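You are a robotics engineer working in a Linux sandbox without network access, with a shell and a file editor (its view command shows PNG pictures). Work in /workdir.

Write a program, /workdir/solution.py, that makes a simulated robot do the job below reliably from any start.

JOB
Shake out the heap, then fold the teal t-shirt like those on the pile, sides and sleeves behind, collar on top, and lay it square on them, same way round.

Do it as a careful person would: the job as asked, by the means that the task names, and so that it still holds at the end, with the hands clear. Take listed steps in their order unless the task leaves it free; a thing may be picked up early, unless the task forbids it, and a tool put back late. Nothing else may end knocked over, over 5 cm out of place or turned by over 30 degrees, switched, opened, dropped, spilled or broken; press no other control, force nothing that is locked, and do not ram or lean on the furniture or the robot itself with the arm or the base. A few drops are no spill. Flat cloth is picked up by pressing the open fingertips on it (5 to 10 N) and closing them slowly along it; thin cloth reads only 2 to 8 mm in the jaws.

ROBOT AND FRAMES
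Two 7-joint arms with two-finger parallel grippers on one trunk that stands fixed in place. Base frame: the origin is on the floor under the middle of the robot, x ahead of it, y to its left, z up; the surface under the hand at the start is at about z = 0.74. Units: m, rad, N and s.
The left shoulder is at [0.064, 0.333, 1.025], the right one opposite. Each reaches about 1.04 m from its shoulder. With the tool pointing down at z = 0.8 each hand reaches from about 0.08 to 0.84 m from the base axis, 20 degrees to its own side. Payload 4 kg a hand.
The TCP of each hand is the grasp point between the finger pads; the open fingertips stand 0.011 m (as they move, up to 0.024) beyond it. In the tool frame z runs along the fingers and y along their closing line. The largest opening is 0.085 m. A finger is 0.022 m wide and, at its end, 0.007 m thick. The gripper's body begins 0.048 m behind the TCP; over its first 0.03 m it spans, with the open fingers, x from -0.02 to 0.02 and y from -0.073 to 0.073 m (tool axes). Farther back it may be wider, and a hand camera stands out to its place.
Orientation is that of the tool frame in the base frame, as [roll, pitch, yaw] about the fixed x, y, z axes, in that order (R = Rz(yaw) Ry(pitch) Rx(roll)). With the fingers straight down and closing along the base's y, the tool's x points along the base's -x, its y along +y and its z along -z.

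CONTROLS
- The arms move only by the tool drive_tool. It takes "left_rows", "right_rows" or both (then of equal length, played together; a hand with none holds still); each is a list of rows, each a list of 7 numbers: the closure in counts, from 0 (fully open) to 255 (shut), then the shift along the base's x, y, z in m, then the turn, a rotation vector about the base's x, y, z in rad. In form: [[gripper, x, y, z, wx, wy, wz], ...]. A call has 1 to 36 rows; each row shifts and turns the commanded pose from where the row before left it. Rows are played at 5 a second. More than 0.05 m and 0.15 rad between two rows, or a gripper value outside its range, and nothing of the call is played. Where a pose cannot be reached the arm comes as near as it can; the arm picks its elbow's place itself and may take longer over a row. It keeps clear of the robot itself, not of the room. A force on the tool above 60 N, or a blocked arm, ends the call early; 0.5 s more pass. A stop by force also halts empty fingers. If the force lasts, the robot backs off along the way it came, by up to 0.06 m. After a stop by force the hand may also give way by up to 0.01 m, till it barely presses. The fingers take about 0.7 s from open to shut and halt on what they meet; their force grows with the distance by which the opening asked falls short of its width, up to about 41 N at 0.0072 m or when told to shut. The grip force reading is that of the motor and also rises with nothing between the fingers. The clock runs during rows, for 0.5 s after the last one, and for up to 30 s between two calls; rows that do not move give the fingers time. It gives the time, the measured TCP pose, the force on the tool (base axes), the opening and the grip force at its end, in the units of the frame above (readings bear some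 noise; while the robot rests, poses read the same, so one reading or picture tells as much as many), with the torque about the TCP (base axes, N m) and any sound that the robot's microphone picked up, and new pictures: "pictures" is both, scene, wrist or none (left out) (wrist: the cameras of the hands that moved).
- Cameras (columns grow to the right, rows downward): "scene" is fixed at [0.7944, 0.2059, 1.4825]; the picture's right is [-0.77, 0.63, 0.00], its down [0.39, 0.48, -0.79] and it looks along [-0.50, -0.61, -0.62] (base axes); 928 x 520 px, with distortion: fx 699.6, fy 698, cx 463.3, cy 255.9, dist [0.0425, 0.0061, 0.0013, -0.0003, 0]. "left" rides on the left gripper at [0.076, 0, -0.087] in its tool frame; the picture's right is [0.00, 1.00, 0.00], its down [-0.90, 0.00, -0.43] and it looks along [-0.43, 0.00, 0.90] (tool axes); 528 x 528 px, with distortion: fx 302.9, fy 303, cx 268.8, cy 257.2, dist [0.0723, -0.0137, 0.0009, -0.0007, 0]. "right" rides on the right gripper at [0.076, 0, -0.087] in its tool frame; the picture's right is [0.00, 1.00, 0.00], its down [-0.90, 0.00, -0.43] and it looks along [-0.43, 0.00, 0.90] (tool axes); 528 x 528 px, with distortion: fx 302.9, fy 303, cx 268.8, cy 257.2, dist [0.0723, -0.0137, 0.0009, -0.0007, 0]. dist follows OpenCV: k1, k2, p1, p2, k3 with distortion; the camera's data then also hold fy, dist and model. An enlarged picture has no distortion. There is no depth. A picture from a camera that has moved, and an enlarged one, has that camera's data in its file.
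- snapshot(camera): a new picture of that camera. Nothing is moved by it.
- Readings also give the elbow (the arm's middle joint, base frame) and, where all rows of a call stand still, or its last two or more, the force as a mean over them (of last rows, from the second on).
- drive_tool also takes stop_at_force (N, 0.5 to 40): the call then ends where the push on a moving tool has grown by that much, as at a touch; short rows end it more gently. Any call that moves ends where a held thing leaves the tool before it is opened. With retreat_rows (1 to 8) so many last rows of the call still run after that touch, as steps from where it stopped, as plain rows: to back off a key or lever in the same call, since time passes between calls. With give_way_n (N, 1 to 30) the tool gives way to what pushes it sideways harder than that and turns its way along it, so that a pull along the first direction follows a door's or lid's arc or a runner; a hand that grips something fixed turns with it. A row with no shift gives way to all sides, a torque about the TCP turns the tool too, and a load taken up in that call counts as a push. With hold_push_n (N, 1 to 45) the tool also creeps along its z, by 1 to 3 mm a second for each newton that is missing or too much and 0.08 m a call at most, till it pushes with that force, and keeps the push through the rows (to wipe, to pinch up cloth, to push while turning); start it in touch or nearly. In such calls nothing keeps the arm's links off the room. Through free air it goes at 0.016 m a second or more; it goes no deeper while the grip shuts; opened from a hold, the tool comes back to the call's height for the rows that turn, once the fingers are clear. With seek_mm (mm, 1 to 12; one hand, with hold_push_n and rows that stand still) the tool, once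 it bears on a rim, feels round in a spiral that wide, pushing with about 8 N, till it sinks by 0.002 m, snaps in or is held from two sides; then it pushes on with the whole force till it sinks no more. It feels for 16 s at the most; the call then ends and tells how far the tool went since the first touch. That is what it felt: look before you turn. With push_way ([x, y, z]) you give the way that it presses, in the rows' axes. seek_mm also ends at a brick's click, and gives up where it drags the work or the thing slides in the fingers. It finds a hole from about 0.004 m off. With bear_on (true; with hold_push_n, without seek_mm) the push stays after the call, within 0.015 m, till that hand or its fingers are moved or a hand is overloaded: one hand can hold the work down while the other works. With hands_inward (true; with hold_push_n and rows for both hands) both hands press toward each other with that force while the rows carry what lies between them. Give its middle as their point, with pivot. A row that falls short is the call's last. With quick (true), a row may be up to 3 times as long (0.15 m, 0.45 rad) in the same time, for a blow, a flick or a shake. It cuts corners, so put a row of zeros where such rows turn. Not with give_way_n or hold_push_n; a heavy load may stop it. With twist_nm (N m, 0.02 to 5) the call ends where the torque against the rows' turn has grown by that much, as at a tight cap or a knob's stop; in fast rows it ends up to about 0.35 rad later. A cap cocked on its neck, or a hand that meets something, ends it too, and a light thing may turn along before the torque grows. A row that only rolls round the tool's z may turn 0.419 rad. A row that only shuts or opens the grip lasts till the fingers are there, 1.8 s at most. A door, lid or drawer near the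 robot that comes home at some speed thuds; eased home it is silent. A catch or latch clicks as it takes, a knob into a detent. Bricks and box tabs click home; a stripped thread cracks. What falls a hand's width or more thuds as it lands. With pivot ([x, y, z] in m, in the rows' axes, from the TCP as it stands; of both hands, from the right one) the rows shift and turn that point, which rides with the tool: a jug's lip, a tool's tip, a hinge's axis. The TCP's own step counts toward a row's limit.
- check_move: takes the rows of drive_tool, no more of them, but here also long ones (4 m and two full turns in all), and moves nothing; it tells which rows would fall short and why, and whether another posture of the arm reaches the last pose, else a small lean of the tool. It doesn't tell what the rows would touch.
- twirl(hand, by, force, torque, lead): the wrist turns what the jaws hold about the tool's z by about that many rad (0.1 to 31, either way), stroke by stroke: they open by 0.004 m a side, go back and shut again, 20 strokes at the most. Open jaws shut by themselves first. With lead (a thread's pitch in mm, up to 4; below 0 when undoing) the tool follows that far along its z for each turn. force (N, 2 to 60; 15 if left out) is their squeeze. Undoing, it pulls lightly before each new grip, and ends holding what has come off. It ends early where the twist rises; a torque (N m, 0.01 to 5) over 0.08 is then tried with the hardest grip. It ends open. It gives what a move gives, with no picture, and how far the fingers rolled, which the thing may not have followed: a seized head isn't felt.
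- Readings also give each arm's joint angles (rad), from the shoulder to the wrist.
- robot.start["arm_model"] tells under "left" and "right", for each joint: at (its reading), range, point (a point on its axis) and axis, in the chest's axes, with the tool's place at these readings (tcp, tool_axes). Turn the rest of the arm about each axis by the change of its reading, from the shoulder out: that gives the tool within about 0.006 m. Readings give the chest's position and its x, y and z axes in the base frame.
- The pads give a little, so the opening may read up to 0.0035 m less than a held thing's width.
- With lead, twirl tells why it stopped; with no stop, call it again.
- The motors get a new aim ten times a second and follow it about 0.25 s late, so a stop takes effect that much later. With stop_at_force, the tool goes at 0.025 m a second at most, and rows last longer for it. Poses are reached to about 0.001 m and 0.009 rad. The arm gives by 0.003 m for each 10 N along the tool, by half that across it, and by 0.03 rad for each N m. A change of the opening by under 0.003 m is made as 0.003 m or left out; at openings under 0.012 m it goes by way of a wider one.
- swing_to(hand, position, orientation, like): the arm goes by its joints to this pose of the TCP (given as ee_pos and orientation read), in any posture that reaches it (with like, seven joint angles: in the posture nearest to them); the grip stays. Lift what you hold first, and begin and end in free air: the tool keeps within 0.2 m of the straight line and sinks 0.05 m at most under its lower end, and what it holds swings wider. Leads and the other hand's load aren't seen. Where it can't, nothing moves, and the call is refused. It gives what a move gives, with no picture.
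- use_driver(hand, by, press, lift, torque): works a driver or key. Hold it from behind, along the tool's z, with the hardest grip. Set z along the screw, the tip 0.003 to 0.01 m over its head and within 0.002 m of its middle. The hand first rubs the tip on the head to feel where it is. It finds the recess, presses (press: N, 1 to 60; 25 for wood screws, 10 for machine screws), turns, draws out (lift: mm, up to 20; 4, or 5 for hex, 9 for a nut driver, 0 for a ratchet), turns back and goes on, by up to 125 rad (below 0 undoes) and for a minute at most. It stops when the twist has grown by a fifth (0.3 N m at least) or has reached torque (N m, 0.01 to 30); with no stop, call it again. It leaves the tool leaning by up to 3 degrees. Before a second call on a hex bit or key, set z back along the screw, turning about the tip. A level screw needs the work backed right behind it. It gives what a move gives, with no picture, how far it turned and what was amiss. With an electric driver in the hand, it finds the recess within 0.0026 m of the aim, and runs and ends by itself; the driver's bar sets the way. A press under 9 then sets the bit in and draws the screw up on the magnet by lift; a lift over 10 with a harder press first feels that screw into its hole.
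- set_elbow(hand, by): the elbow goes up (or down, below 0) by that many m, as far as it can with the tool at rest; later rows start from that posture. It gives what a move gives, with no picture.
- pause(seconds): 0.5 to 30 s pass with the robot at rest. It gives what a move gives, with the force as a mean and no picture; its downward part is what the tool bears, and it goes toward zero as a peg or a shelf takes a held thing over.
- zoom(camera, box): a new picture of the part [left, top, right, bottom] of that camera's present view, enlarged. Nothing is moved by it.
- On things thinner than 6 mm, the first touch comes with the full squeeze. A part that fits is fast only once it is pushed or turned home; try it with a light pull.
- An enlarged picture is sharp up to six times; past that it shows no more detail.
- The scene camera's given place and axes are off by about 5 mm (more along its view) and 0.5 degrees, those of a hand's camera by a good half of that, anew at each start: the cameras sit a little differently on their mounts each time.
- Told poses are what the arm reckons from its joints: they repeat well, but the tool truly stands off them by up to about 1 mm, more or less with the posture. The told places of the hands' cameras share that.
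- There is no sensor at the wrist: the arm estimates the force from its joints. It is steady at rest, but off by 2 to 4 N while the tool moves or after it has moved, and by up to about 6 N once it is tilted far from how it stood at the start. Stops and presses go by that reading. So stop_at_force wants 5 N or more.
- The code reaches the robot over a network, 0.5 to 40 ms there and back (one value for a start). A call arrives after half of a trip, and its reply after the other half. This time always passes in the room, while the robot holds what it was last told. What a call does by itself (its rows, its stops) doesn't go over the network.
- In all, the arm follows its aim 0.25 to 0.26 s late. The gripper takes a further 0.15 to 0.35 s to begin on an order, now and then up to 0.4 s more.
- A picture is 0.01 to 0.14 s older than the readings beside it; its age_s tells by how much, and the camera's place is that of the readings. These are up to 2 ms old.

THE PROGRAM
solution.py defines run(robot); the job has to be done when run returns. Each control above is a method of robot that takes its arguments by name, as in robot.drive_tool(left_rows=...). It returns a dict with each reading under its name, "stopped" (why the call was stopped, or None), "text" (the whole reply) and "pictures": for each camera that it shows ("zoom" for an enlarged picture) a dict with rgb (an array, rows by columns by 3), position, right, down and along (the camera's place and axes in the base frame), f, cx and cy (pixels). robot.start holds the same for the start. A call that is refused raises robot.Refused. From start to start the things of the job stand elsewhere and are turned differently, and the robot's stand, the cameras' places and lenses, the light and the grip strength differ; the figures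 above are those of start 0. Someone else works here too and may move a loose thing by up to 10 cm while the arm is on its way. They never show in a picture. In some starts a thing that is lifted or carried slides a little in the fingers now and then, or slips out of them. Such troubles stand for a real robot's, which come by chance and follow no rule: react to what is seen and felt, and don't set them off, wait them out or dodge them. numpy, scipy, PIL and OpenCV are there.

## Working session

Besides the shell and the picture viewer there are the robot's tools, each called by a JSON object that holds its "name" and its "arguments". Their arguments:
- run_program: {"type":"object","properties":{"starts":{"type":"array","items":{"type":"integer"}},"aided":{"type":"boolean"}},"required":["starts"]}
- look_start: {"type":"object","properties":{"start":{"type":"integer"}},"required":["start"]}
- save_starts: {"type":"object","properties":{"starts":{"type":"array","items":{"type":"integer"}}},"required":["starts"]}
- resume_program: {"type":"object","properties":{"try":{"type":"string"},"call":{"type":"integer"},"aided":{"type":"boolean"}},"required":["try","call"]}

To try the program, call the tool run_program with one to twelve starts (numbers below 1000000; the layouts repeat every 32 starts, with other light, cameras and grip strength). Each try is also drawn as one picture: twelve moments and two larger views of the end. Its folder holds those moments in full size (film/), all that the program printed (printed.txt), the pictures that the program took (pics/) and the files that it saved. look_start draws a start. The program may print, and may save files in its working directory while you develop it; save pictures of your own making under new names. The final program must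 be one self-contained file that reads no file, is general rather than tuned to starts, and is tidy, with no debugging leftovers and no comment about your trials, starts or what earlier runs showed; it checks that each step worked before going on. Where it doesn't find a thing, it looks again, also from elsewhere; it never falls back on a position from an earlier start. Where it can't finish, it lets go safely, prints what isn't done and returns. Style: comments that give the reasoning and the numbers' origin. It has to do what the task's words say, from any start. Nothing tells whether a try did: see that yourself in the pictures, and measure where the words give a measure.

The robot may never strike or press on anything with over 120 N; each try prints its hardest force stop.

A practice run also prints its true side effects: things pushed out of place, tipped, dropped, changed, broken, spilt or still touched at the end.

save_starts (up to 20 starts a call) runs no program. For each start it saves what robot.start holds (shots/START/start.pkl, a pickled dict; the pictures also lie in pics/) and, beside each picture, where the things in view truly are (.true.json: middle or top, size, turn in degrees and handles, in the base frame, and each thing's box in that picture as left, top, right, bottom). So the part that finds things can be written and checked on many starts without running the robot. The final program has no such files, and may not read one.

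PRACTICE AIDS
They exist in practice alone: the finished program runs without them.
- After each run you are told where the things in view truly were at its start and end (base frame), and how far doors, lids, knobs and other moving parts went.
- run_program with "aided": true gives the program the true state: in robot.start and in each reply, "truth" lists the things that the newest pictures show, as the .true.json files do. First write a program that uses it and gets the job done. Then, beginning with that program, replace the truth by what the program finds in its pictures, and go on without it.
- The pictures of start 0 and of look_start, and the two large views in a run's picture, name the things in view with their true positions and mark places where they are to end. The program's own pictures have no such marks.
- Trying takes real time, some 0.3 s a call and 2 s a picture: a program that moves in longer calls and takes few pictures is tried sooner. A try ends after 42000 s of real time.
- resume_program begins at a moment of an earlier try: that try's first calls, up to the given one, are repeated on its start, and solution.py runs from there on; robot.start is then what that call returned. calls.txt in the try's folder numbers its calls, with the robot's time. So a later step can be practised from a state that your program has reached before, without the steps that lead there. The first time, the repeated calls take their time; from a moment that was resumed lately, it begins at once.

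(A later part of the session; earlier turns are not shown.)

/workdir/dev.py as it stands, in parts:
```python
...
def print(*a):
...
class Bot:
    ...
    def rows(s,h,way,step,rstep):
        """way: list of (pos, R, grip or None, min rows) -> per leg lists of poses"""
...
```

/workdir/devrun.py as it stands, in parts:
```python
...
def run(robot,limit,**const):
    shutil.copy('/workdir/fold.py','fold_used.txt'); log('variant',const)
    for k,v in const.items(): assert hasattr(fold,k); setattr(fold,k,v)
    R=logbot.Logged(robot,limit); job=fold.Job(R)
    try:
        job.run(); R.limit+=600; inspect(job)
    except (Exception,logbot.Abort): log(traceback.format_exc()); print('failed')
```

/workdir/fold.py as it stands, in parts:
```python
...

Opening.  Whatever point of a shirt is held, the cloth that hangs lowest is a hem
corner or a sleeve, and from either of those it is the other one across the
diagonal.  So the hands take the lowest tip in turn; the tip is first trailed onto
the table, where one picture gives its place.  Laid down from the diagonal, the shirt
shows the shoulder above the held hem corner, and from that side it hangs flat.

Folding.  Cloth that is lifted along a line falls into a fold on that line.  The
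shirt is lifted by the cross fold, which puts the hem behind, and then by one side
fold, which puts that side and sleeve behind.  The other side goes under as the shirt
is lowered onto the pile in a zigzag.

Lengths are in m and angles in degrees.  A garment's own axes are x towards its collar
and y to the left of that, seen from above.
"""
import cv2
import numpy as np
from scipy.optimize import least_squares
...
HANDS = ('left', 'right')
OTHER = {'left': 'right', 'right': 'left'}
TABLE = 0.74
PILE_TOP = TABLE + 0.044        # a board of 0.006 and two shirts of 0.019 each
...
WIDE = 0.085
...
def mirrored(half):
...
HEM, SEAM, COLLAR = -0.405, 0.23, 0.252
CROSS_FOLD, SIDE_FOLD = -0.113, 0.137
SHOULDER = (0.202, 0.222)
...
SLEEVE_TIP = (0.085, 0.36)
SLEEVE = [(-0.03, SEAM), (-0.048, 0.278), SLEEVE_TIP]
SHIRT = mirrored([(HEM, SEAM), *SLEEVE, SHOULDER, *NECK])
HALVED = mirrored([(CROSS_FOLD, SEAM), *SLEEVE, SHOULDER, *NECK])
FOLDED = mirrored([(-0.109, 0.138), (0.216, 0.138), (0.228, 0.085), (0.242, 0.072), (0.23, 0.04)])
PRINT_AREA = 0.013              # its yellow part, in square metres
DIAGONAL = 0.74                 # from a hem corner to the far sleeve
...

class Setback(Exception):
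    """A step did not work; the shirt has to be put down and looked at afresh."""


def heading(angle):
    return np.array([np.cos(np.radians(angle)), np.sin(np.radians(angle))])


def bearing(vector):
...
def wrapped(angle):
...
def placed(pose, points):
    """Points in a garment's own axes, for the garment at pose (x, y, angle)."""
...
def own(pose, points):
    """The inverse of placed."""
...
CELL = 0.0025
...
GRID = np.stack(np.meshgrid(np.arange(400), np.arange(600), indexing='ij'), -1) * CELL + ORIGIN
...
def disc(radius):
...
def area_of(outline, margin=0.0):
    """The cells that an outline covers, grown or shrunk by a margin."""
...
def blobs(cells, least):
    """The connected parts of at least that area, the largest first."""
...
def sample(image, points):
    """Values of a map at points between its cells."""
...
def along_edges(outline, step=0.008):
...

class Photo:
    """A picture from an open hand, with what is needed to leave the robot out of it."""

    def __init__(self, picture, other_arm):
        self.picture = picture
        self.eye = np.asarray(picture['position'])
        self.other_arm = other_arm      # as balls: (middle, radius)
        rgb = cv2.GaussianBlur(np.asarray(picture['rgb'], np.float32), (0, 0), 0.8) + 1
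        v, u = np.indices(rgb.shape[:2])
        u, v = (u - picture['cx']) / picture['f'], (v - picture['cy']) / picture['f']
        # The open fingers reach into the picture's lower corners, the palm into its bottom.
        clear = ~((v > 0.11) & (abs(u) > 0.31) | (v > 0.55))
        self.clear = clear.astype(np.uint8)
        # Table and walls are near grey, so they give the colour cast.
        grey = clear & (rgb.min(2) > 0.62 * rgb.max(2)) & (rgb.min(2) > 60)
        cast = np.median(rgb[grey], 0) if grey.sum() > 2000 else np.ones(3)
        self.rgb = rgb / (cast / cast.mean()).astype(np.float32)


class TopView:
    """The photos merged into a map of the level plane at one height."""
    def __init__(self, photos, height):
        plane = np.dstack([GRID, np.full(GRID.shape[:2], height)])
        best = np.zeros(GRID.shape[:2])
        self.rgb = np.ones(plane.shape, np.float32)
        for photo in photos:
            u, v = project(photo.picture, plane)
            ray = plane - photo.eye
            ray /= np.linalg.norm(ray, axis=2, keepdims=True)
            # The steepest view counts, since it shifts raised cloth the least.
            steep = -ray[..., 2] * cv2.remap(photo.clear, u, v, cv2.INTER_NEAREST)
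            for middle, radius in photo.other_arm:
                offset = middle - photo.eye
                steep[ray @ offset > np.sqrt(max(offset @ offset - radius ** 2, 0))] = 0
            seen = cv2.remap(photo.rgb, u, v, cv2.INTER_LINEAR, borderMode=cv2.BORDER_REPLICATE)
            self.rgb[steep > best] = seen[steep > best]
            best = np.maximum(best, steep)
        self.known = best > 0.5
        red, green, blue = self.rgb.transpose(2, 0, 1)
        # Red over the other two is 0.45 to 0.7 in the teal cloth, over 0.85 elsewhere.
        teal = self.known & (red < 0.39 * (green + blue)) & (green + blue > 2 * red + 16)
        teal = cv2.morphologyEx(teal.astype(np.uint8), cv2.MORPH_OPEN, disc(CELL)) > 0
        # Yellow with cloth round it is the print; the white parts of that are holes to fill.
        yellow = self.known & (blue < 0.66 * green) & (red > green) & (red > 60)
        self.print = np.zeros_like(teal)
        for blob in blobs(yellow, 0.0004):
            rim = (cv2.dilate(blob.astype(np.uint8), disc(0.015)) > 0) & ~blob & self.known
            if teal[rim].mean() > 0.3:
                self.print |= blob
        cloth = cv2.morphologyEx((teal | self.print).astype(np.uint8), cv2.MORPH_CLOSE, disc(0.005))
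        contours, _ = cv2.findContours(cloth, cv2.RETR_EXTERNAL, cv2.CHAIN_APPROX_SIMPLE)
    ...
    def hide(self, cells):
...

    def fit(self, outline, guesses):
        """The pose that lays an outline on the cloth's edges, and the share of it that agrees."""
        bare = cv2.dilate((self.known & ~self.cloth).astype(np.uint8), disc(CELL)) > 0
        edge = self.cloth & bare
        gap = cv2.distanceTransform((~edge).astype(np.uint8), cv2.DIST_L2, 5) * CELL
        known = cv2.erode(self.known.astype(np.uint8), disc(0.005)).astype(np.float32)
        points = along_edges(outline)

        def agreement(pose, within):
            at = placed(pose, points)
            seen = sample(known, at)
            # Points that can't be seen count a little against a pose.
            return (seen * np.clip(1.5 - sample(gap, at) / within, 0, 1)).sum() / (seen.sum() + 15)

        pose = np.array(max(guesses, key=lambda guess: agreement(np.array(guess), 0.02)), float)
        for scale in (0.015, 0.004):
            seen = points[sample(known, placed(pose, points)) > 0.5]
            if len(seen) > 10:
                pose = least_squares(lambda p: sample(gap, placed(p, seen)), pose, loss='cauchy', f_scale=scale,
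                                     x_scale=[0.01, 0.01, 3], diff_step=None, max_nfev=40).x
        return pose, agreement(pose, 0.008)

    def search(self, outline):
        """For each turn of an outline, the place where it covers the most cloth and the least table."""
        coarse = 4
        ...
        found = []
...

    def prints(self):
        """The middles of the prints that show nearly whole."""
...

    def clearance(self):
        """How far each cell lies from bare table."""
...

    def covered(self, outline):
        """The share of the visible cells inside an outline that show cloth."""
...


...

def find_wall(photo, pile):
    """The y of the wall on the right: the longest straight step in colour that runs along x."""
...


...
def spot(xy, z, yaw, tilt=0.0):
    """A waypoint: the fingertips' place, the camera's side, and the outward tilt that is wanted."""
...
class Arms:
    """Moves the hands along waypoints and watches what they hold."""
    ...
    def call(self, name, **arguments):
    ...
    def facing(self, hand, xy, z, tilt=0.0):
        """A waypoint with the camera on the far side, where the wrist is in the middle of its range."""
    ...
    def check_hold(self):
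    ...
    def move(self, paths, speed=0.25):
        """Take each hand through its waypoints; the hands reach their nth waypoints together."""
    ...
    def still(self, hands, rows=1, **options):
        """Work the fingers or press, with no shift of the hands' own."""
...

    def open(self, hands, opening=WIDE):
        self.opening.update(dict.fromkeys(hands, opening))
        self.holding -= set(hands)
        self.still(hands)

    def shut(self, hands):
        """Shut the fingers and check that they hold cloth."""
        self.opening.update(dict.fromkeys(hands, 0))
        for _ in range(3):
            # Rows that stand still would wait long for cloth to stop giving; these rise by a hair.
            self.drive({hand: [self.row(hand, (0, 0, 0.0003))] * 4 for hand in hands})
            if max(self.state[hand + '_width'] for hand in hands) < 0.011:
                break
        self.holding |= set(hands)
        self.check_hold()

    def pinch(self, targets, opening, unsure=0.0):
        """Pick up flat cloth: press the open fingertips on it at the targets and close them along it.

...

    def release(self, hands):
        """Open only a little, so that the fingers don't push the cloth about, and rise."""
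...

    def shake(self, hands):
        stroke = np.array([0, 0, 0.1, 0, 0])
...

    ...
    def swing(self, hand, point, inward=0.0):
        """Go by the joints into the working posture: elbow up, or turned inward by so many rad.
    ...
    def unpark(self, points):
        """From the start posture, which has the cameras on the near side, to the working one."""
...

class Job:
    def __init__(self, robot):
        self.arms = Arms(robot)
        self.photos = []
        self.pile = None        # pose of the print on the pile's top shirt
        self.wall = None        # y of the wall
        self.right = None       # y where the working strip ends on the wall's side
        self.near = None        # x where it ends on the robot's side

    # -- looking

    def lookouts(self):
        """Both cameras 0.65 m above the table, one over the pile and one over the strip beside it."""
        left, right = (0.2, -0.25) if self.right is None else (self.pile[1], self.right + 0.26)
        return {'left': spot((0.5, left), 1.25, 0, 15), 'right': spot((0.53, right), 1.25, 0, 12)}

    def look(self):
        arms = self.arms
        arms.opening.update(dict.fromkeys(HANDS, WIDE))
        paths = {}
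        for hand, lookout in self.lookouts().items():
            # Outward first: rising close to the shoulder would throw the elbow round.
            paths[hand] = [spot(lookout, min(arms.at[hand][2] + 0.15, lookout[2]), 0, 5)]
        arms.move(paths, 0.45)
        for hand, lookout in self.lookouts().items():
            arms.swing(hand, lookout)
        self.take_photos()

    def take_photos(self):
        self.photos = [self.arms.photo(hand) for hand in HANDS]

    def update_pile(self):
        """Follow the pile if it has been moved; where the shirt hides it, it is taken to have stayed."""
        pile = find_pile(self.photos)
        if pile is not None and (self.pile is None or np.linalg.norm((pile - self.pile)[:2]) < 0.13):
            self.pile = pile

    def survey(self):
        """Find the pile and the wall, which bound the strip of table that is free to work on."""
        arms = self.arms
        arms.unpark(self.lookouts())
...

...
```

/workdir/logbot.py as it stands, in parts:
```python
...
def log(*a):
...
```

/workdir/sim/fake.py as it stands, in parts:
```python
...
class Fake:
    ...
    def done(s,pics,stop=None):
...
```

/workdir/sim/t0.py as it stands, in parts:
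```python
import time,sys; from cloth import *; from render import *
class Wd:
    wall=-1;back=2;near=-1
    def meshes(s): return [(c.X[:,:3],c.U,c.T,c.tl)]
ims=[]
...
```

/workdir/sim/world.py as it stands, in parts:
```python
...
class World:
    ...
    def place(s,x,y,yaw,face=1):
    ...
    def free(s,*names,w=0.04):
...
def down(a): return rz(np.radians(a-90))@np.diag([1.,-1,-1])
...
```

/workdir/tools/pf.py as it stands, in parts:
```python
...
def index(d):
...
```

View /workdir/v/a.png

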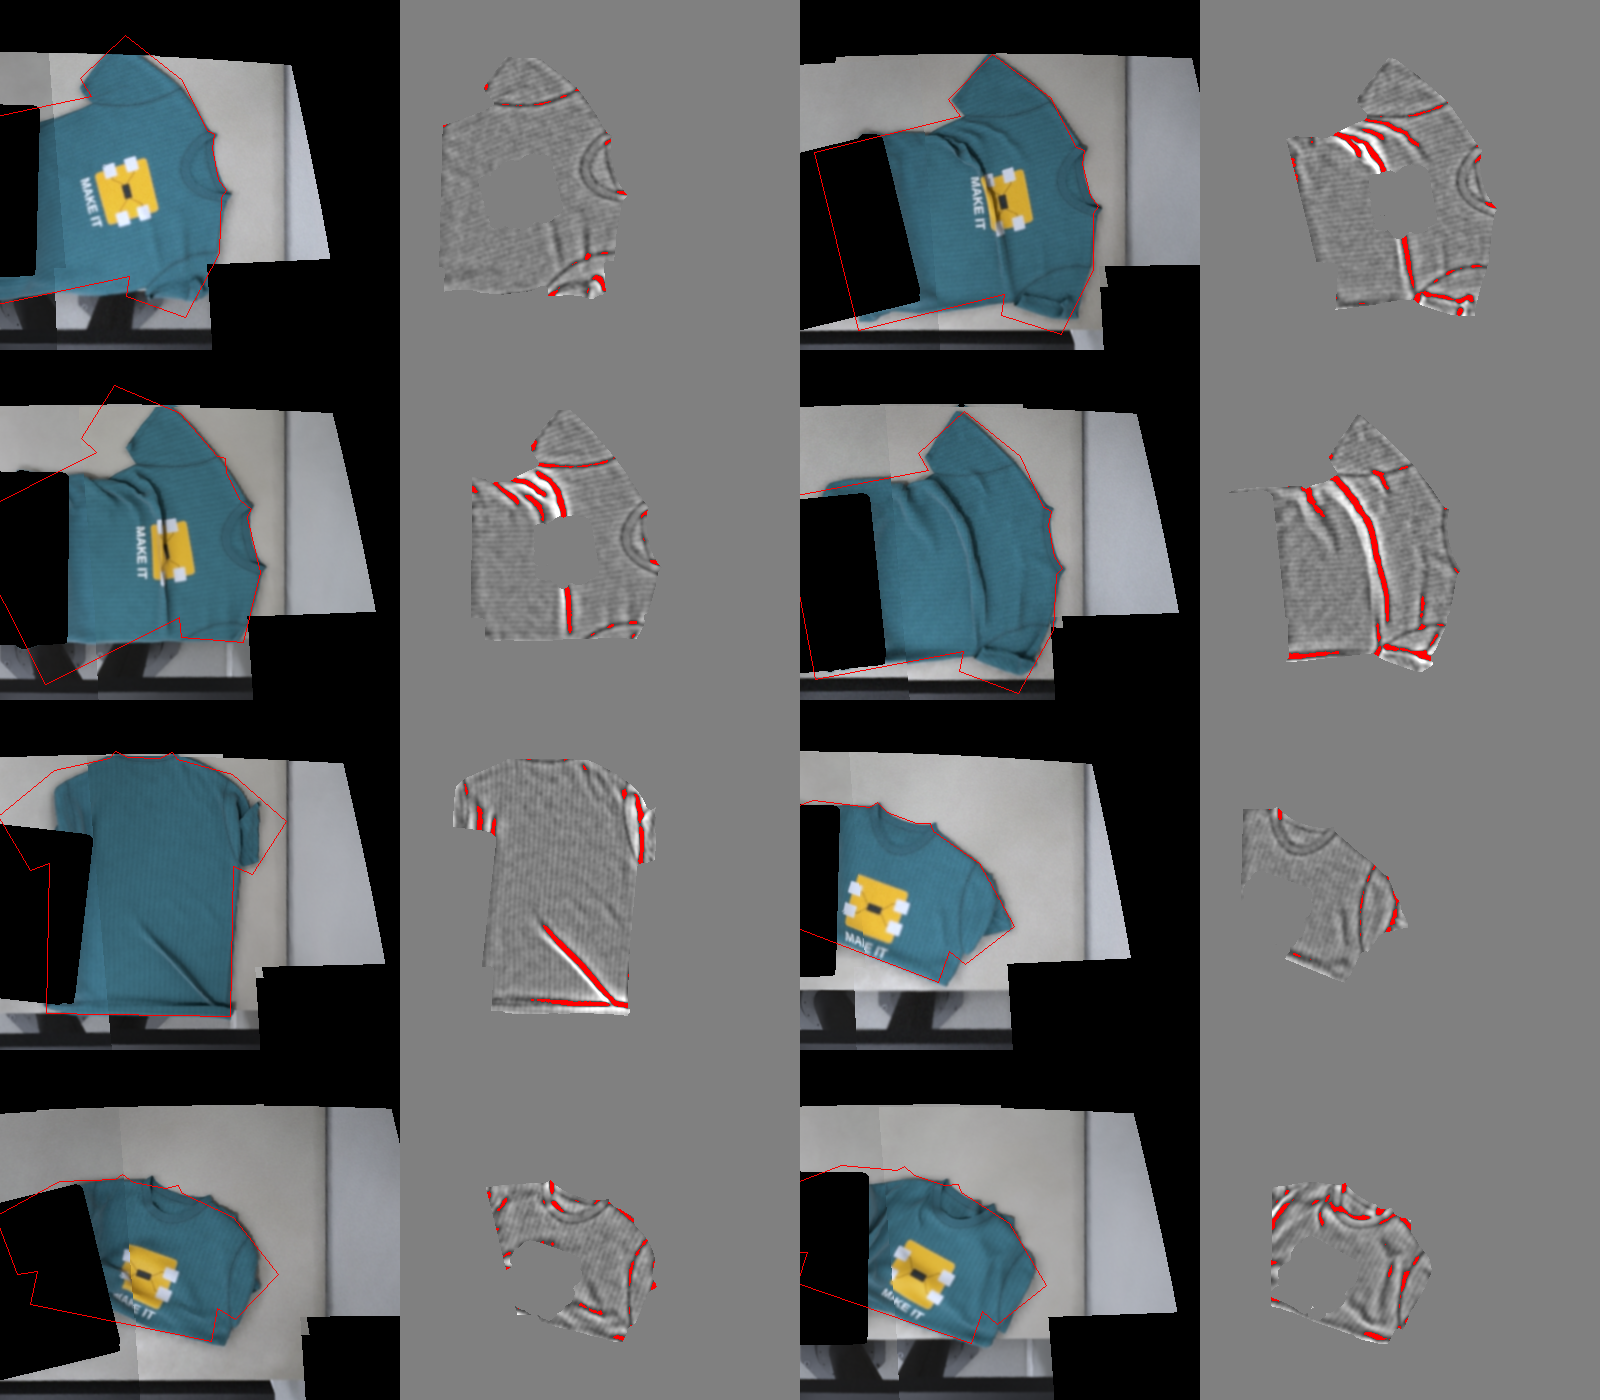

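```bash
cd /workdir; cat > /tmp/edit.py <<'EOF'
s=open('/workdir/fold.py').read()
def rep(a,b):
    global s
    assert s.count(a)==1,(s.count(a),a); s=s.replace(a,b)
def between(a,b,new):
    global s
    i=s.index(a); j=s.index(b,i) if b else len(s); s=s[:i]+new+s[j:]

between('Opening.  Whatever','Folding.','''Opening.  Whatever point of a shirt is held, the cloth that hangs lowest is a hem
corner or a sleeve, and from either of those it is the other one across the
diagonal.  So the hands take the lowest tip in turn; the tip is first trailed onto
the table, where one picture gives its place.  Laid down from the diagonal, the shirt
shows the sleeve above the held hem corner, and from those two it hangs flat.

''')
rep('''is lowered onto the pile in a zigzag.
''','''is lowered onto the pile in a zigzag.

Whenever the hands are empty they look at the shirt from above, and what they see
decides the next step, so a step that fails is done again from wherever it left off.
''')
rep('import cv2\nimport numpy','import time\n\nimport cv2\nimport numpy')
between('PRINT_AREA = ','class Setback','''PRINT_AREA = 0.0141             # its yellow part, in square metres
DIAGONAL = 0.77                 # from a hem corner to the far sleeve

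# A hanging corner stands out of the pleats above it by only 0.015 to 0.03, and a finger is 0.022 wide.
TIP_INSET = 0.012
# Openings for a pinch: the wider, the more layers it gathers.
TIP_OPENING, SEAM_OPENING, FOLD_OPENING = 0.04, 0.05, 0.07
PUSH = 9                        # N, within the 5 to 10 that pick up flat cloth
SIDE_SPAN = 0.45
OVERLAY = 0.05
SWEEP = 0.05
# The collar's direction when spread (as the held side lies along y) and when halved.
SPREAD_TURN, HALVED_TURN = -75, -20
TIME_ALLOWED = 42000            # s of real time, after which a try is ended


''')
rep('"""A step did not work; the shirt has to be put down and looked at afresh."""','"""A step did not work; the job goes on from whatever state that leaves."""')
rep('''def heading(angle):''','''def band(back, front, half_width):
    """A rectangle across the garment."""
    return mirrored([(back, half_width), (front, half_width)])


def heading(angle):''')

# ---- vision
rep('''class Photo:''','''def is_teal(rgb):
    """Red over the other two is 0.45 to 0.7 in the teal cloth, over 0.85 elsewhere."""
    red, others = rgb[..., 0], (rgb[..., 1] + rgb[..., 2]) / 2
    return (red < 0.78 * others) & (others > red + 8)


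def dark_lines(rgb):
    """Where plain cloth is 8 % darker than the 0.012 around it.  The knit's stripes make only 3 %."""
    plain = cv2.erode(is_teal(rgb).astype(np.float32), disc(0.0075))
    light = np.log(rgb[..., 1] + rgb[..., 2]) * plain
    fine, broad = (cv2.GaussianBlur(light, (0, 0), cells) / (cv2.GaussianBlur(plain, (0, 0), cells) + 1e-6)
                   for cells in (1, 5))
    return (fine - broad) * plain < -0.08


class Photo:''')
rep('''        self.rgb = np.ones(plane.shape, np.float32)
''','''        self.rgb = np.ones(plane.shape, np.float32)
        self.creases = np.zeros(best.shape, bool)
''')
rep('''            self.rgb[steep > best] = seen[steep > best]
''','''            self.rgb[steep > best] = seen[steep > best]
            self.creases[steep > best] = dark_lines(seen)[steep > best]
''')
rep('''        # Red over the other two is 0.45 to 0.7 in the teal cloth, over 0.85 elsewhere.
        teal = self.known & (red < 0.39 * (green + blue)) & (green + blue > 2 * red + 16)
        teal = cv2.morphologyEx(teal.astype(np.uint8), cv2.MORPH_OPEN, disc(CELL)) > 0
''','''        teal = cv2.morphologyEx((self.known & is_teal(self.rgb)).astype(np.uint8), cv2.MORPH_OPEN, disc(CELL)) > 0
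''')
between('    def fit(self, outline, guesses):','    def search(self','''    def matcher(self, outline):
        """A function that tells for a pose which points of an outline are in view, and how far from an edge."""
        bare = cv2.dilate((self.known & ~self.cloth).astype(np.uint8), disc(CELL)) > 0
        gap = cv2.distanceTransform((~(self.cloth & bare)).astype(np.uint8), cv2.DIST_L2, 5) * CELL
        known = cv2.erode(self.known.astype(np.uint8), disc(0.005)).astype(np.float32)
        points = along_edges(outline)
        return lambda pose: [sample(image, placed(np.asarray(pose), points)) for image in (known, gap)]

    def agreement(self, outline, pose, within=0.008, match=None):
        """The share of an outline that lies on the cloth's edges.  What can't be seen counts a little against it."""
        seen, gap = (match or self.matcher(outline))(pose)
        return (seen * np.clip(1.5 - gap / within, 0, 1)).sum() / (seen.sum() + 15)

    def fit(self, outline, guesses):
        """The pose that lays an outline on the cloth's edges, and its agreement."""
        match = self.matcher(outline)
        pose = np.array(max(guesses, key=lambda guess: self.agreement(outline, guess, 0.02, match)), float)
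        for scale in (0.015, 0.004):
            seen = match(pose)[0] > 0.5
            if seen.sum() > 10:
                pose = least_squares(lambda p: match(p)[1][seen], pose, loss='cauchy', f_scale=scale,
                                     x_scale=[0.01, 0.01, 3], max_nfev=40).x
        return pose, self.agreement(outline, pose, match=match)

''')
between('    def prints(self):','    def clearance','''    def prints(self, turn):
        """The poses of the prints that show nearly whole.  A print is square, so its angle is the one nearest turn."""
        poses = []
        for blob in blobs(cv2.morphologyEx(self.print.astype(np.uint8), cv2.MORPH_CLOSE, disc(0.005)), 0.85 * PRINT_AREA):
            square = GRID[area_of(cv2.convexHull(GRID[blob].astype(np.float32))[:, 0])]
            # Raised to the fourth power, the corners all point one way.
            corners = (((square - square.mean(0)) @ [1, 1j]) ** 4).sum()
            poses.append(np.append(square.mean(0), turn + wrapped(np.angle(-corners, deg=True) - 4 * turn) / 4))
        return poses

''')
between('    def covered(self','def find_wall','''    def share(self, cells, outline):
        """The share of the visible area inside an outline that these cells take up."""
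        inside = area_of(outline, -0.008) & self.known
        return cells[inside].sum() / max(inside.sum(), 1)

    def covered(self, outline):
        return self.share(self.cloth, outline)

    def creased(self, outline):
        return self.share(self.creases, outline)

    def extent(self, start, angle):
        """How far the cloth reaches from a point in a direction, looking no farther than 0.3."""
        steps = np.arange(0, 0.3, CELL / 2)
        return steps[sample(self.cloth, start + np.outer(steps, heading(angle))) > 0.5].max(initial=0)


def find_pile(photos, before):
    """The pose of the pile's top shirt.  Where it is hidden or has not clearly moved, the pose from before."""
    view = TopView(photos, PILE_TOP)
    fits = [view.fit(FOLDED, [pose + [0, 0, turn] for turn in (0, 90, 180, -90)]) for pose in view.prints(0)
            if before is None or np.linalg.norm((pose - before)[:2]) < 0.13]
    pose, agreement = max(fits, key=lambda fit: fit[1], default=(None, 0))
    return pose if agreement > max(0.55, 0 if before is None else view.agreement(FOLDED, before) + 0.15) else before


''')

# ---- motion
between('    def open(self, hands','    def pinch(self, targets, opening, unsure','''    def open(self, hands, opening=WIDE):
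        """The fingers open with the next rows."""
        self.opening.update(dict.fromkeys(hands, opening))
        self.holding -= set(hands)

    def shut(self, hands):
        """Shut the fingers and check that they hold cloth."""
        self.opening.update(dict.fromkeys(hands, 0))
        for _ in range(3):
            self.still(hands)
            if max(self.state[hand + '_width'] for hand in hands) < 0.011:
                break
        self.holding |= set(hands)
        self.check_hold()

''')
between('    def release(self, hands):','    def shake(self','''    def release(self, hands, sweep=(0, 0)):
        """Open only a little, so that the fingers don't push the cloth about, move by sweep and rise."""
        self.open(hands, 0.035)
        self.still(hands)
        heights = (0, 0.1) if any(sweep) else (0.1,)
        self.move({hand: [self.at[hand] + [*sweep, height, 0, 0] for height in heights] for hand in hands})

''')

between('class Job:',None,'''class Job:
    def __init__(self, robot):
        self.arms = Arms(robot)
        self.began = time.monotonic()
        self.photos = []
        self.pile = None        # pose of the print on the pile's top shirt
        self.wall = None        # y of the wall
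        self.right = None       # y where the working strip ends on the wall's side
        self.near = None        # x where it ends on the robot's side
        self.hang = DIAGONAL    # how far the shirt is expected to hang from the hand that holds it
        self.lays = 0           # how often it has been spread since it was shaken out
        self.on_pile = False

    def time_used(self):
        return (time.monotonic() - self.began) / TIME_ALLOWED

    # -- looking

    def lookouts(self):
        """Both cameras about 0.65 above the table, one over the pile and one over the strip beside it."""
        left, right = (0.2, -0.25) if self.right is None else (self.pile[1], self.right + 0.26)
        return {'left': spot((0.5, left), 1.25, 0, 15), 'right': spot((0.53, right), 1.28, 0, 17)}

    def look(self):
        arms = self.arms
        arms.open(HANDS)
        # Outward first: rising close to the shoulder would throw the elbow round.
        arms.move({hand: [spot(lookout, min(arms.at[hand][2] + 0.15, lookout[2]), 0, 5)]
                   for hand, lookout in self.lookouts().items()}, 0.45)
        for hand, lookout in self.lookouts().items():
            arms.swing(hand, lookout)
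        self.take_photos()

    def take_photos(self):
        self.photos = [self.arms.photo(hand) for hand in HANDS]

    def survey(self):
        """Find the pile and the wall, which bound the strip of table that is free to work on."""
        arms = self.arms
        arms.unpark(self.lookouts())
        for xy in (None, (0.42, 0.05), (0.42, 0.35), (0.62, 0.2)):
            if xy:
                arms.move({'left': [spot(xy, 1.2, 0, 15)]}, 0.4)
            self.take_photos()
            self.pile = find_pile(self.photos, None)
            if self.pile is not None:
                break
        else:
            raise LookupError('the pile of folded shirts was not found')
        wall = find_wall(self.photos[1], self.pile)
        # If it isn't seen, allow no more room than the shirt needs.
        self.wall = self.pile[1] - 0.66 if wall is None else wall
        # Farther from the pile than 0.70 the left arm could not help.
        self.right = max(self.wall, self.pile[1] - 0.70)
        # The pile stands at the table's edge, and the hands come no nearer than 0.26.
        self.near = max(0.26, self.pile[0] - 0.17)

    def pile_area(self, margin):
        """The pile with its board and the shirt below, which stand out by up to 0.015."""
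        return area_of(placed(self.pile, band(-0.12, 0.27, 0.153)), margin)

    def by_pile(self, xy, margin):
        return sample(self.pile_area(margin), [xy])[0] > 0.5

    def shirt_view(self, photos, height=TABLE + 0.004):
        """The map without the pile, which has the shirt's colour, and with the shirt as its only cloth."""
        view = TopView(photos, height).hide(self.pile_area(0.015))
        # Seen at a slant, the pile's top also hides or mimics cloth beside it.
        corners = np.c_[placed(self.pile, band(-0.12, 0.26, 0.15)), np.full(4, PILE_TOP)]
        for photo in photos:
            stretch = (photo.eye[2] - height) / (photo.eye[2] - PILE_TOP)
            view.hide(area_of((photo.eye + (corners - photo.eye) * stretch)[:, :2], 0.005))
        parts = blobs(view.cloth, 0.004)
        if not parts:
            raise Setback('the shirt is not in view')
        return view.hide(view.cloth & ~parts[0])

    def find_shirt(self):
        """The map of the shirt, or None if it lies on the pile."""
        for shift in (None, (0.17, 0.1), (-0.08, 0.15)):
            if shift:
                self.arms.move({hand: [lookout + [*shift, 0, 0, 0]] for hand, lookout in self.lookouts().items()}, 0.4)
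                self.photos += [self.arms.photo(hand) for hand in HANDS]
            try:
                return self.shirt_view(self.photos)
            except Setback:
                pass
        if not self.flaw():
            raise LookupError('the shirt is nowhere on the table')

    def pinchable(self, view, margin):
        """The points of cloth, that far from its edge, where the open fingers have room and table under them."""
        room = ~self.pile_area(0.025) & (GRID[..., 1] > self.wall + 0.085) & (GRID[..., 0] > self.near)
        points = GRID[view.cloth & room & (view.clearance() > margin)]
        if not len(points):
            raise Setback('no part of the shirt can be pinched')
        return points

    def nearest(self, view, xy, margin):
        points = self.pinchable(view, margin)
        return points[np.linalg.norm(points - xy, axis=1).argmin()]

    def tip_hold(self, view, direction, inset):
        """The point that far inside the tip of cloth that reaches farthest in a direction."""
        points = GRID[cv2.morphologyEx(view.cloth.astype(np.uint8), cv2.MORPH_OPEN, disc(CELL)) > 0]
        tip = points[np.argmax(points @ direction)]
        # Half-way round a small arc about the tip lies the middle of the cloth behind it.
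        arc = points[abs(np.linalg.norm(points - tip, axis=1) - 0.02) < CELL]
        return self.nearest(view, tip + inset * heading(bearing(arc.mean(0) - tip if len(arc) else -direction)), 0)

    # -- taking hold

    def pinch(self, targets, opening):
        """Near the pile a finger might come down on its edge."""
        near_pile = any(self.by_pile(point[:2], 0.05) for point in targets.values())
        self.arms.pinch(targets, opening, PILE_TOP - TABLE if near_pile else 0)

    def take_tip(self, hand, direction, watch):
        """Look from watch and pinch the tip that reaches farthest in a direction; after a miss, a little deeper."""
        arms = self.arms
        for misses in range(3):
            arms.open([hand])
            if np.linalg.norm(arms.at[hand] - watch) > 0.01:
                arms.move({hand: [watch]}, 0.4)
            xy = self.tip_hold(self.shirt_view([arms.photo(hand)], TABLE + 0.006), direction, TIP_INSET + 0.01 * misses)
            if OTHER[hand] in arms.holding and np.linalg.norm(xy - arms.at[OTHER[hand]][:2]) < 0.19:
                raise Setback('the tip lies too close to the hand that holds the shirt')
            try:
                return self.pinch({hand: arms.facing(hand, xy, TABLE)}, TIP_OPENING + 0.008 * misses)
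            except Setback:
                if misses == 2:
                    raise

    def waiting(self):
        """Where each hand is out of the other's way."""
        return {'left': [spot((0.5, self.pile[1] + 0.08), 1.15, -30, 15)],
                'right': [spot((0.68, self.right + 0.11), 1.15, 0, 15)]}

    def grasp(self):
        """The right hand takes the shirt from the table, however it lies."""
        arms = self.arms

        def thickest(view):
            # The open hand is 0.073 wide on either side.
            depth = view.clearance() * view.cloth * np.where(GRID[..., 1] < self.wall + 0.11, 1e-3, 1)
            return np.maximum(GRID[depth > 0.9 * depth.max()].mean(0), [0.3, self.wall + 0.11])

        view = self.shirt_view(self.photos, TABLE + 0.06)
        if view.cloth.sum() * CELL ** 2 < 0.06:
            # Look again from close by, since the heap may have been moved meanwhile.
            arms.move({**self.waiting(), 'right': [arms.facing('right', thickest(view), 1.02, 20)]}, 0.4)
            xy = thickest(self.shirt_view([arms.photo('right')], TABLE + 0.06))
            # So small a heap stands about 0.14 high: shut the fingers in its top layers.
            arms.move({'right': [arms.facing('right', xy, TABLE + height) for height in (0.18, 0.08)]}, 0.3)
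            try:
                # From a point inside its outline a shirt hangs by about 0.56.
                self.hang = 0.56
                return arms.shut(['right'])
            except Setback:
                self.look()
        # A shirt that lies loose is taken by the part that stands out most, so that one corner hangs lowest.
        view = self.shirt_view(self.photos)
        points, middle = self.pinchable(view, 0.01), GRID[view.cloth].mean(0)
        reach = np.linalg.norm(points - arms.shoulder['right'][:2], axis=1)
        xy = points[np.argmax(np.linalg.norm(points - middle, axis=1) - 3 * np.maximum(reach - 0.88, 0))]
        watch = arms.facing('right', np.maximum(xy - [0.05, 0], [0.42, self.wall + 0.12]), 1.05, 15)
        arms.move({**self.waiting(), 'right': [watch]}, 0.4)
        self.hang = DIAGONAL
        self.take_tip('right', heading(bearing(xy - middle)), watch)

    def take_off_pile(self):
        """The right hand takes the shirt back, by the collar if that shows: no other layer lies under it."""
        arms = self.arms
        poses = TopView(self.photos[:1], PILE_TOP + 0.02).prints(self.pile[2])
        xy = placed(poses[0], (0.228, -0.06)) if poses else placed(self.pile, (0.07, 0))
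        arms.move({'left': [spot((0.5, self.pile[1] + 0.2), 1.2, -30, 15)],
                   'right': [arms.facing('right', xy - [0.1, 0.15], 1.05)]}, 0.4)
        self.hang = DIAGONAL
        arms.pinch({'right': arms.facing('right', xy, PILE_TOP - 0.01)}, SEAM_OPENING, 0.07)
        self.on_pile = False

    # -- shaking out

    def trail(self, holder):
        """Shake the shirt and trail it onto the table; the other hand takes the tip that hung lowest.
        Tells whether the two hands now hold the ends of a diagonal."""
        arms, taker = self.arms, OTHER[holder]
        # Each arm draws away from the robot and off to its own side, which leaves the tip free.
        x, y, angle = {'left': (0.47, 0.34, 27), 'right': (0.53, 0.47, -44)}[holder]
        start, way = np.array([x, self.right + y]), heading(angle)
        arms.open([taker])
        arms.move({taker: self.waiting()[taker],
                   holder: [arms.facing(holder, (arms.at[holder][:2] + start) / 2, 1.15, 20)]}, 0.3)
        arms.move({holder: [arms.facing(holder, start, TABLE + max(self.hang, 0.66) + 0.08)]}, 0.35)
        arms.shake([holder])
        # The tip must touch down moving, or the cloth would settle on top of it.  Friction then holds
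        # the trailing cloth in a catenary, so the hand goes on sideways farther than down.
        path = [arms.facing(holder, start + distance * way, TABLE + max(self.hang - drop, 0.1))
                for distance, drop in ((0.02, -0.03), (0.2, 0.07), (0.48, 0.32))]
        watch = arms.facing(taker, start + 0.09 * way, 1.05, 20)
        arms.move({holder: path, taker: [arms.at[taker]] * 2 + [watch]})
        # If the shirt was too short to reach the table, the next trail has to go lower.
        whole, self.hang = self.hang == DIAGONAL, self.hang - 0.15
        self.take_tip(taker, -way, watch)
        self.hang = DIAGONAL
        # Only the whole diagonal touches down early enough to lie this far behind the hand.
        behind = np.linalg.norm(self.span()[:2])
        print(f'tip {behind:.3f} behind')
        if whole and behind > 0.265 and holder in arms.holding:
            return True
        arms.open([holder])
        return False

    def span(self):
        return self.arms.at['left'][:3] - self.arms.at['right'][:3]

    def carry(self, line, speed=0.25):
        """Move the held line; each entry gives the right hand's xy, the bearing of the left hand from
        it, and the height.  Both hands turn with the line, and their distance stays."""
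        arms, span = self.arms, self.span()
        paths = {hand: [] for hand in HANDS}
        for xy, angle, height in line:
            for hand, distance in zip(HANDS, (np.linalg.norm(span), 0)):
                at = xy + distance * heading(angle)
                z = max(TABLE + height, PILE_TOP + 0.02 if self.by_pile(at, 0.04) else 0)
                paths[hand].append(spot(at, z, arms.at[hand][3] + wrapped(angle - bearing(span))))
        arms.move(paths, speed)

    def lay(self, span, depth, y, end):
        """Lift the shirt by both hands, span apart, so that it hangs by depth, shake it and draw it flat
        onto the table.  The right hand goes along y and ends at x = end, with the shirt behind it."""
        arms = self.arms
        # Cloth doesn't slide, so the draw must be as long as the hang and the bend where it lands,
        # as far as the left arm reaches and the table's depth of 0.8 allows.
        shoulder = arms.shoulder['left']
        reach = shoulder[0] + np.sqrt(1.03 ** 2 - (y + span - shoulder[1]) ** 2 - (TABLE + depth - shoulder[2]) ** 2)
        far = min(end + depth + 0.04, reach, self.near + 0.7)
        paths = {}
        for hand, offset in zip(HANDS, (span, 0)):
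            top = spot((min(far, 0.82), y + offset), TABLE + depth + 0.1, -10)
            paths[hand] = [arms.at[hand] * 0.7 + top * 0.3 + [0, 0, 0.05, 0, 0], top]
        arms.move(paths, 0.35)
        arms.shake(HANDS)
        self.carry([((far, y), 90, depth + 0.01)])
        self.carry([((far + share * (end - far), y), 90, height)
                    for share, height in ((0.3, 0.76 * depth), (0.73, 0.33 * depth), (1, 0.05))])

    def lay_flat(self, span):
        """From a hem corner in the left hand and that side's sleeve in the right the shirt hangs by 0.67."""
        self.lays += 1
        self.lay(span, 0.67, self.right + 0.14, self.near + 0.015)
        self.arms.release(HANDS)

    def take_sleeve(self):
        """The shirt lies doubled on its diagonal.  The right hand takes the free corner.  Tells whether
        that is a sleeve and the left hand holds the hem corner of the same side."""
        arms = self.arms
        ends = {hand: arms.at[hand][:2] for hand in HANDS}
        arms.release(['right'])
        arms.open(['right'])
        watch = spot((ends['right'][0] + 0.24, self.right + 0.36), 1.15, 0, 20)
        arms.move({'right': [spot((0.5, self.right + 0.2), 1.0, 0), watch]}, 0.4)
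        # Only the part with the collar and the free sleeve shows its true outline.
        view = self.shirt_view([arms.photo('right')]).hide(GRID[..., 0] < ends['right'][0] + 0.15)
        fits = []
        for hand, side in zip(HANDS, (1, -1)):
            # If this hand has the hem corner, the shirt's axis lies about 50 degrees off the draw,
            # and the slack has let the shirt fall about 0.05 outward and 0.07 towards that hand.
            corner = ends[hand] + (0.05, 0.07 * side)
            guesses = [(*(corner + (dx, dy) - placed((0, 0, -side * angle), (HEM, side * SEAM))), -side * angle)
                       for angle in range(35, 66, 5) for dx in np.arange(-0.1, 0.07, 0.02)
                       for dy in np.arange(-0.08, 0.09, 0.02)]
            pose, agreement = view.fit(SHIRT, guesses)
            sleeve_off = np.linalg.norm(placed(pose, (SLEEVE_TIP[0], side * SLEEVE_TIP[1]))
                                        - self.tip_hold(view, heading(pose[2] + 90 * side), 0))
            inside = area_of(placed(pose, SHIRT)) & view.known
            overlap = (inside & view.cloth).sum() / (inside | view.cloth).sum()
            print(f'sleeve fit {side} {pose.round(2)} agreement {agreement:.2f} off {sleeve_off:.3f} overlap {overlap:.2f}')
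            if agreement > 0.35 and abs(pose[2] + 50 * side) < 19 and sleeve_off < 0.05 and overlap > 0.8:
                fits.append((agreement, side, pose[2] + 90 * side))
        _, side, direction = max(fits, default=(0, 0, 0))
        if side != 1:
            arms.release(['left'])
            arms.move({'left': self.waiting()['left']}, 0.4)
        self.take_tip('right', heading(direction), watch)
        return 'left' in arms.holding

    def shake_out(self):
        """Pass the shirt on to the other hand.  Once the hands have its diagonal, spread it."""
        self.lays = 0
        if self.trail('right' if 'right' in self.arms.holding else 'left'):
            # The trailed cloth has 0.08 or more of slack.  Doubled on the diagonal it hangs by 0.46.
            span = min(np.linalg.norm(self.span()) + 0.07, 0.65)
            self.lay(span, 0.47, self.right + 0.105, max(self.near + 0.02, self.pile[0] - 0.11))
            if self.take_sleeve():
                self.lay_flat(SIDE_SPAN)

    def lay_again(self, view):
        """Spread a shirt anew that lies open but creased or face down.  Tells whether that could be done."""
        pose, _ = view.fit(SHIRT, view.search(SHIRT))
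        body = view.covered(placed(pose, band(HEM, SHOULDER[0], SEAM)))
        face_up = view.print.sum() * CELL ** 2 > 0.2 * PRINT_AREA
        print(f'shirt at {pose.round(3)}, body {body:.2f}, face up {face_up}')
        if self.lays > 2 or abs(wrapped(pose[2] - SPREAD_TURN)) > 25 or body < 0.8:
            return False
        # Laid from its near side the shirt keeps the same face up; from the far side it turns over.
        for side in (-1, 1) if face_up else (1,):
            corner = placed(pose, (HEM, side * (SEAM + 0.03)))
            holds = [self.nearest(view, corner, 0.012),
                     self.nearest(view, placed(pose, (SLEEVE_TIP[0] + 0.05, side * 0.5)), 0.012)]
            print(f'side {side}: holds {own(pose, holds).round(3).tolist()}')
            if np.linalg.norm(holds[0] - corner) < 0.16 and side * own(pose, holds[1])[1] > 0.25:
                self.pinch({hand: self.arms.facing(hand, xy, TABLE) for hand, xy in zip(HANDS, holds)}, TIP_OPENING)
                # Each pinch takes up about 0.017 of the side's length.
                self.lay_flat(min(np.linalg.norm(self.span()) - 0.035, SIDE_SPAN))
                return True
        return False

    # -- folding

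    def spread_pose(self, view):
        """The shirt's pose, if it lies face up with the cross fold smooth from seam to seam."""
        for pose in view.prints(SPREAD_TURN):
            middle = placed(pose, (CROSS_FOLD, 0))
            seams = np.array([view.extent(middle, pose[2] + turn) for turn in (90, -90)])
            body = view.covered(placed(pose, band(CROSS_FOLD - 0.1, SHOULDER[0], 0.2)))
            creased = view.creased(placed(pose, band(CROSS_FOLD - 0.05, 0.05, 0.2)))
            sleeve = view.covered(placed(pose, np.array([*SLEEVE, SHOULDER]) * [1, -1]))
            print(f'spread at {pose.round(3)}: seams {seams.round(3)} body {body:.2f} creased {creased:.3f} sleeve {sleeve:.2f}')
            if (abs(pose[2] - SPREAD_TURN) < 22 and abs(seams - SEAM).max() < 0.04
                    and body > 0.95 and creased < 0.015 and sleeve > 0.3):
                return pose

    def halved_pose(self, view):
        """The shirt's pose, if its hem is behind and the right side fold is smooth."""
        for pose in view.prints(HALVED_TURN):
            fold = -view.extent(placed(pose, (0, -SIDE_FOLD)), pose[2] + 180)
            outline = view.agreement(HALVED, pose, 0.02)
            creased = view.creased(placed(pose, [(-0.09, 0), (0.15, 0), (0.15, -0.17), (-0.09, -0.17)]))
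            print(f'halved at {pose.round(3)}: fold {fold:.3f} outline {outline:.2f} creased {creased:.3f}')
            if abs(pose[2] - HALVED_TURN) < 22 and abs(fold - CROSS_FOLD) < 0.03 and outline > 0.45 and creased < 0.03:
                return pose

    def fold_across(self, view, pose):
        """Lift the shirt by both side seams on the cross fold and draw it down with the collar half on top."""
        arms = self.arms
        middle = placed(pose, (CROSS_FOLD, 0))
        targets = {}
        for hand, angle in zip(HANDS, (pose[2] + 90, pose[2] - 90)):
            xy = middle + (view.extent(middle, angle) - 0.025) * heading(angle)
            # The fingers close across the fold, unless the hand has to tilt: then they must close level.
            near = np.linalg.norm(xy - arms.shoulder[hand][:2]) < 0.68
            targets[hand] = spot(xy, TABLE, pose[2] + 90) if near else arms.facing(hand, xy, TABLE)
        # The turn that follows would carry the right elbow to the wall, so it starts 0.9 rad inward.
        arms.swing('right', spot(targets['right'][:2] + [0.05, -0.05], 1.0, targets['right'][3]), 0.9)
        self.pinch(targets, SEAM_OPENING)
        # The collar ends turned to the right, which brings the right side fold within both hands' reach.
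        angle, length = HALVED_TURN + 90, COLLAR - CROSS_FOLD
        span = np.linalg.norm(self.span())
        end = np.array([max(self.near + 0.03, 0.31), self.right + 0.265])
        start = np.array([0.74, self.right + 0.105])
        pivot = start + span * heading(angle)
        turning = [(pivot - span * heading(a), a, length + 0.06) for a in (25, 48, angle)]
        self.carry([(arms.at['right'][:2] + [0.03, 0], bearing(self.span()), 0.2)] + turning)
        self.carry([(start, angle, length)])
        # Once the hem touches, the hands go sideways farther than down, to draw it out flat underneath.
        self.carry([(start + share * (end - start), angle, height)
                    for share, height in ((0.22, 0.26), (0.6, 0.17), (0.95, 0.045), (1, 0.02))])
        arms.release(HANDS)

    def fold_onto_pile(self, view, pose):
        """Lift the halved shirt by its right side fold and lower it onto the pile in a zigzag."""
        arms = self.arms
        fold = -view.extent(placed(pose, (0, -SIDE_FOLD)), pose[2] + 180)
        # The right hand is as near the shoulder as it can be with the hem still under it; the hem
        # would hang askew otherwise.
        holds = {'left': fold + 0.022, 'right': min(2 * fold - HEM - 0.035, 0.15)}
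        self.pinch({hand: spot(placed(pose, (x, -SIDE_FOLD)), TABLE + 0.003, pose[2]) for hand, x in holds.items()},
                   FOLD_OPENING)

        def follow(frames):
            # High up the right hand has to tilt; the left tilts with it to keep its camera clear.
            arms.move({hand: [spot(placed(frame, (x, y)), z, frame[2], min(60 * (z - PILE_TOP), 14) * (hand == 'left'))
                              for frame, y, z in frames] for hand, x in holds.items()})

        # Half of the gathered cloth stands above the fingertips; the rest of the width hangs below them.
        pleat = FOLD_OPENING / 2
        hang = SIDE_FOLD + SLEEVE_TIP[1] - pleat
        top = PILE_TOP + 0.006
        # A length that differs from the pile's is shared between both ends.
        pile = self.pile + np.append(heading(self.pile[2]) * (CROSS_FOLD - fold) / 2, 0)
        between = (pose + pile) / 2 + [0.05, 0, 0]
        landing = 2 * SIDE_FOLD - SLEEVE_TIP[1] + 0.01
        # Peel it off the table in an arc, until it hangs free.
        follow([(pose, -SIDE_FOLD + 0.02, TABLE + 0.15), (pose + [0.05, 0, 0], -0.02, TABLE + 0.33),
                (between, landing, top + hang + 0.04), (pile, landing, top + hang + 0.04)])
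        arms.call('pause', seconds=0.5)
        # The far side lands first and is laid out past the left fold; coming back rolls that fold into place.
        follow([(pile, landing, top + hang - 0.02), (pile, 0.06, top + hang - 0.11),
                (pile, SIDE_FOLD + OVERLAY, top + 0.235)])
        follow([(pile, 0.07, top + 0.18), (pile, -SIDE_FOLD + pleat + 0.03, top + 0.06),
                (pile, -SIDE_FOLD + pleat, top + 0.02)])
        self.on_pile = True
        # On their way out the fingers lay the standing pleats down.
        arms.release(HANDS, SWEEP * heading(pile[2] - 90))

    def flaw(self):
        """What is amiss with the top of the pile, if anything."""
        view = TopView(self.photos[:1], PILE_TOP + 0.015)
        poses = view.prints(self.pile[2])
        if not poses:
            return 'its print does not show whole'
        askew = np.linalg.norm(placed(poses[0], FOLDED) - placed(self.pile, FOLDED), axis=1).max()
        around = self.pile_area(0.15) & ~area_of(placed(self.pile, band(-0.12, 0.252, 0.143)), 0.023)
        outside = (view.cloth & around).sum() * CELL ** 2
        creased = view.creased(placed(self.pile, band(-0.09, 0.13, 0.115)))
        print(f'on the pile at {own(self.pile, poses[0][:2]).round(3)} {poses[0][2] - self.pile[2]:.1f}: '
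              f'askew {askew:.3f} outside {outside:.4f} creased {creased:.3f}')
        if askew > 0.035:
            return 'it lies askew'
        if outside > 0.0003:
            return 'a part of it sticks out'
        if creased > 0.02:
            return 'it is not smooth'

    # -- the whole

    def step(self):
        """Look at the shirt and do what its state calls for.  Tells whether the work is at an end."""
        self.look()
        if self.on_pile:
            flaw = self.flaw()
            # Beginning again takes about a third of the time allowed.
            if flaw and self.time_used() < 0.5:
                print('folding it again, since', flaw)
                return self.take_off_pile()
            print(f'not done: the shirt is on the pile, but {flaw}' if flaw else 'done')
            return True
        self.pile = find_pile(self.photos, self.pile)
        view = self.find_shirt()
        if view is None:
            self.take_off_pile()
        elif (pose := self.halved_pose(view)) is not None:
            self.fold_onto_pile(view, pose)
        elif (pose := self.spread_pose(view)) is not None:
            self.fold_across(view, pose)
        elif not self.lay_again(view):
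            self.grasp()

    def put_down(self):
        """Lay down what is still held, along the middle of the strip, and lift the hand clear."""
        arms = self.arms
        if not arms.holding:
            return
        hand = max(arms.holding)
        arms.open([OTHER[hand]])
        try:
            arms.move({OTHER[hand]: self.waiting()[OTHER[hand]]}, 0.4)
            arms.move({hand: [arms.facing(hand, (x, self.right + 0.33), TABLE + height)
                              for x, height in ((0.75, 0.55), (0.45, 0.08))]})
            arms.release([hand])
        except Setback:
            arms.open([hand])
            arms.still([hand])

    def run(self):
        self.survey()
        setbacks = 0
        while setbacks < 9 and self.time_used() < 0.88:
            try:
                if self.arms.holding:
                    self.shake_out()
                elif self.step():
                    return
                setbacks = 0
            except Setback as setback:
                print('setback:', setback)
                setbacks += 1
                if setbacks % 3 == 0:
                    self.put_down()
        print('not done: the shirt could not be folded onto the pile')
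        self.put_down()


def run(robot):
    try:
        Job(robot).run()
    except (LookupError, Setback) as reason:
        print('not done:', reason)
''')
open('/workdir/fold.py','w').write(s)
EOF
python /tmp/edit.py && python -c "import fold" && python --version; cat dry.py
```

```text
Python 3.13.15
"""development only: the whole motion sequence with no cloth, never lower than FLOOR"""
import sys; sys.path.insert(0,'/workdir')
import numpy as np, traceback, fold, logbot
from fold import *
from logbot import log
def dry(robot,FLOOR=.91,whole=True,survey=None):
    fold.print=log
    class A(Arms):
        def check_hold(s): pass
        def move(s,paths,speed=.25):
            paths={h:[np.r_[p[:2],max(p[2],FLOOR),p[3:]] for p in P] for h,P in paths.items()}
            try: Arms.move(s,paths,speed)
            except Setback as e: log('SETBACK',e)
            for h in paths:
                if np.linalg.norm(s.at[h][:3]-paths[h][-1][:3])>.01: log('SHORT',h,s.at[h].round(3),paths[h][-1].round(3))
        def pinch(s,targets,opening,unsure=0): s.opening.update(dict.fromkeys(targets,opening)); s.move({h:[p+[0,0,.09,0,0],p] for h,p in targets.items()},.4)
    class J(Job):
        def take_extreme(s,hand,direction,watch):
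            a=s.arms; a.move({hand:[watch]},.4); xy=s.next or a.at[OTHER[hand]][:2]+direction*.36; s.next=None; s.pinch({hand:a.facing(hand,xy,TABLE)})
        def take_photos(s):
            if s.pile is None: Job.take_photos(s)
    j=J(robot); j.arms=a=A(robot); j.next=None
    if survey: survey(j)
    else: j.survey()
    log('pile',j.pile.round(3),'wall',j.wall,'near',j.near)
    if not whole: return
    y=j.right; a.move({**j.waiting(),'right':[a.facing('right',(.55,y+.16),z,t) for z,t in((1.02,20),(.82,0))]},.4)
    j.trail('right',.58); a.open(['right']); j.trail('left',DIAGONAL)
    j.lay(.64,.46,y+.105,max(j.near+.02,j.pile[0]-.11)); e=a.at['right'][0]; a.release(['right']); w=spot((e+.27,y+.36),1.15,0,20)
    a.move({'right':[spot((.5,y+.2),1.,0),w]},.4); j.next=(e+.43,y+.52); j.take_extreme('right',None,w); j.lay_flat(); j.look()
    pose=np.array([j.near+.25,y+.31,-78.])
    class V: cloth=area_of(placed(pose,SHIRT)).astype(float)
    j.fold_across(V,pose); j.look()
    pose=np.r_[np.array([max(j.near+.03,.31),y+.265])+.205*heading(70)+.113*heading(-20),-20.]
    j.fold_onto_pile(V,pose); j.look()
```

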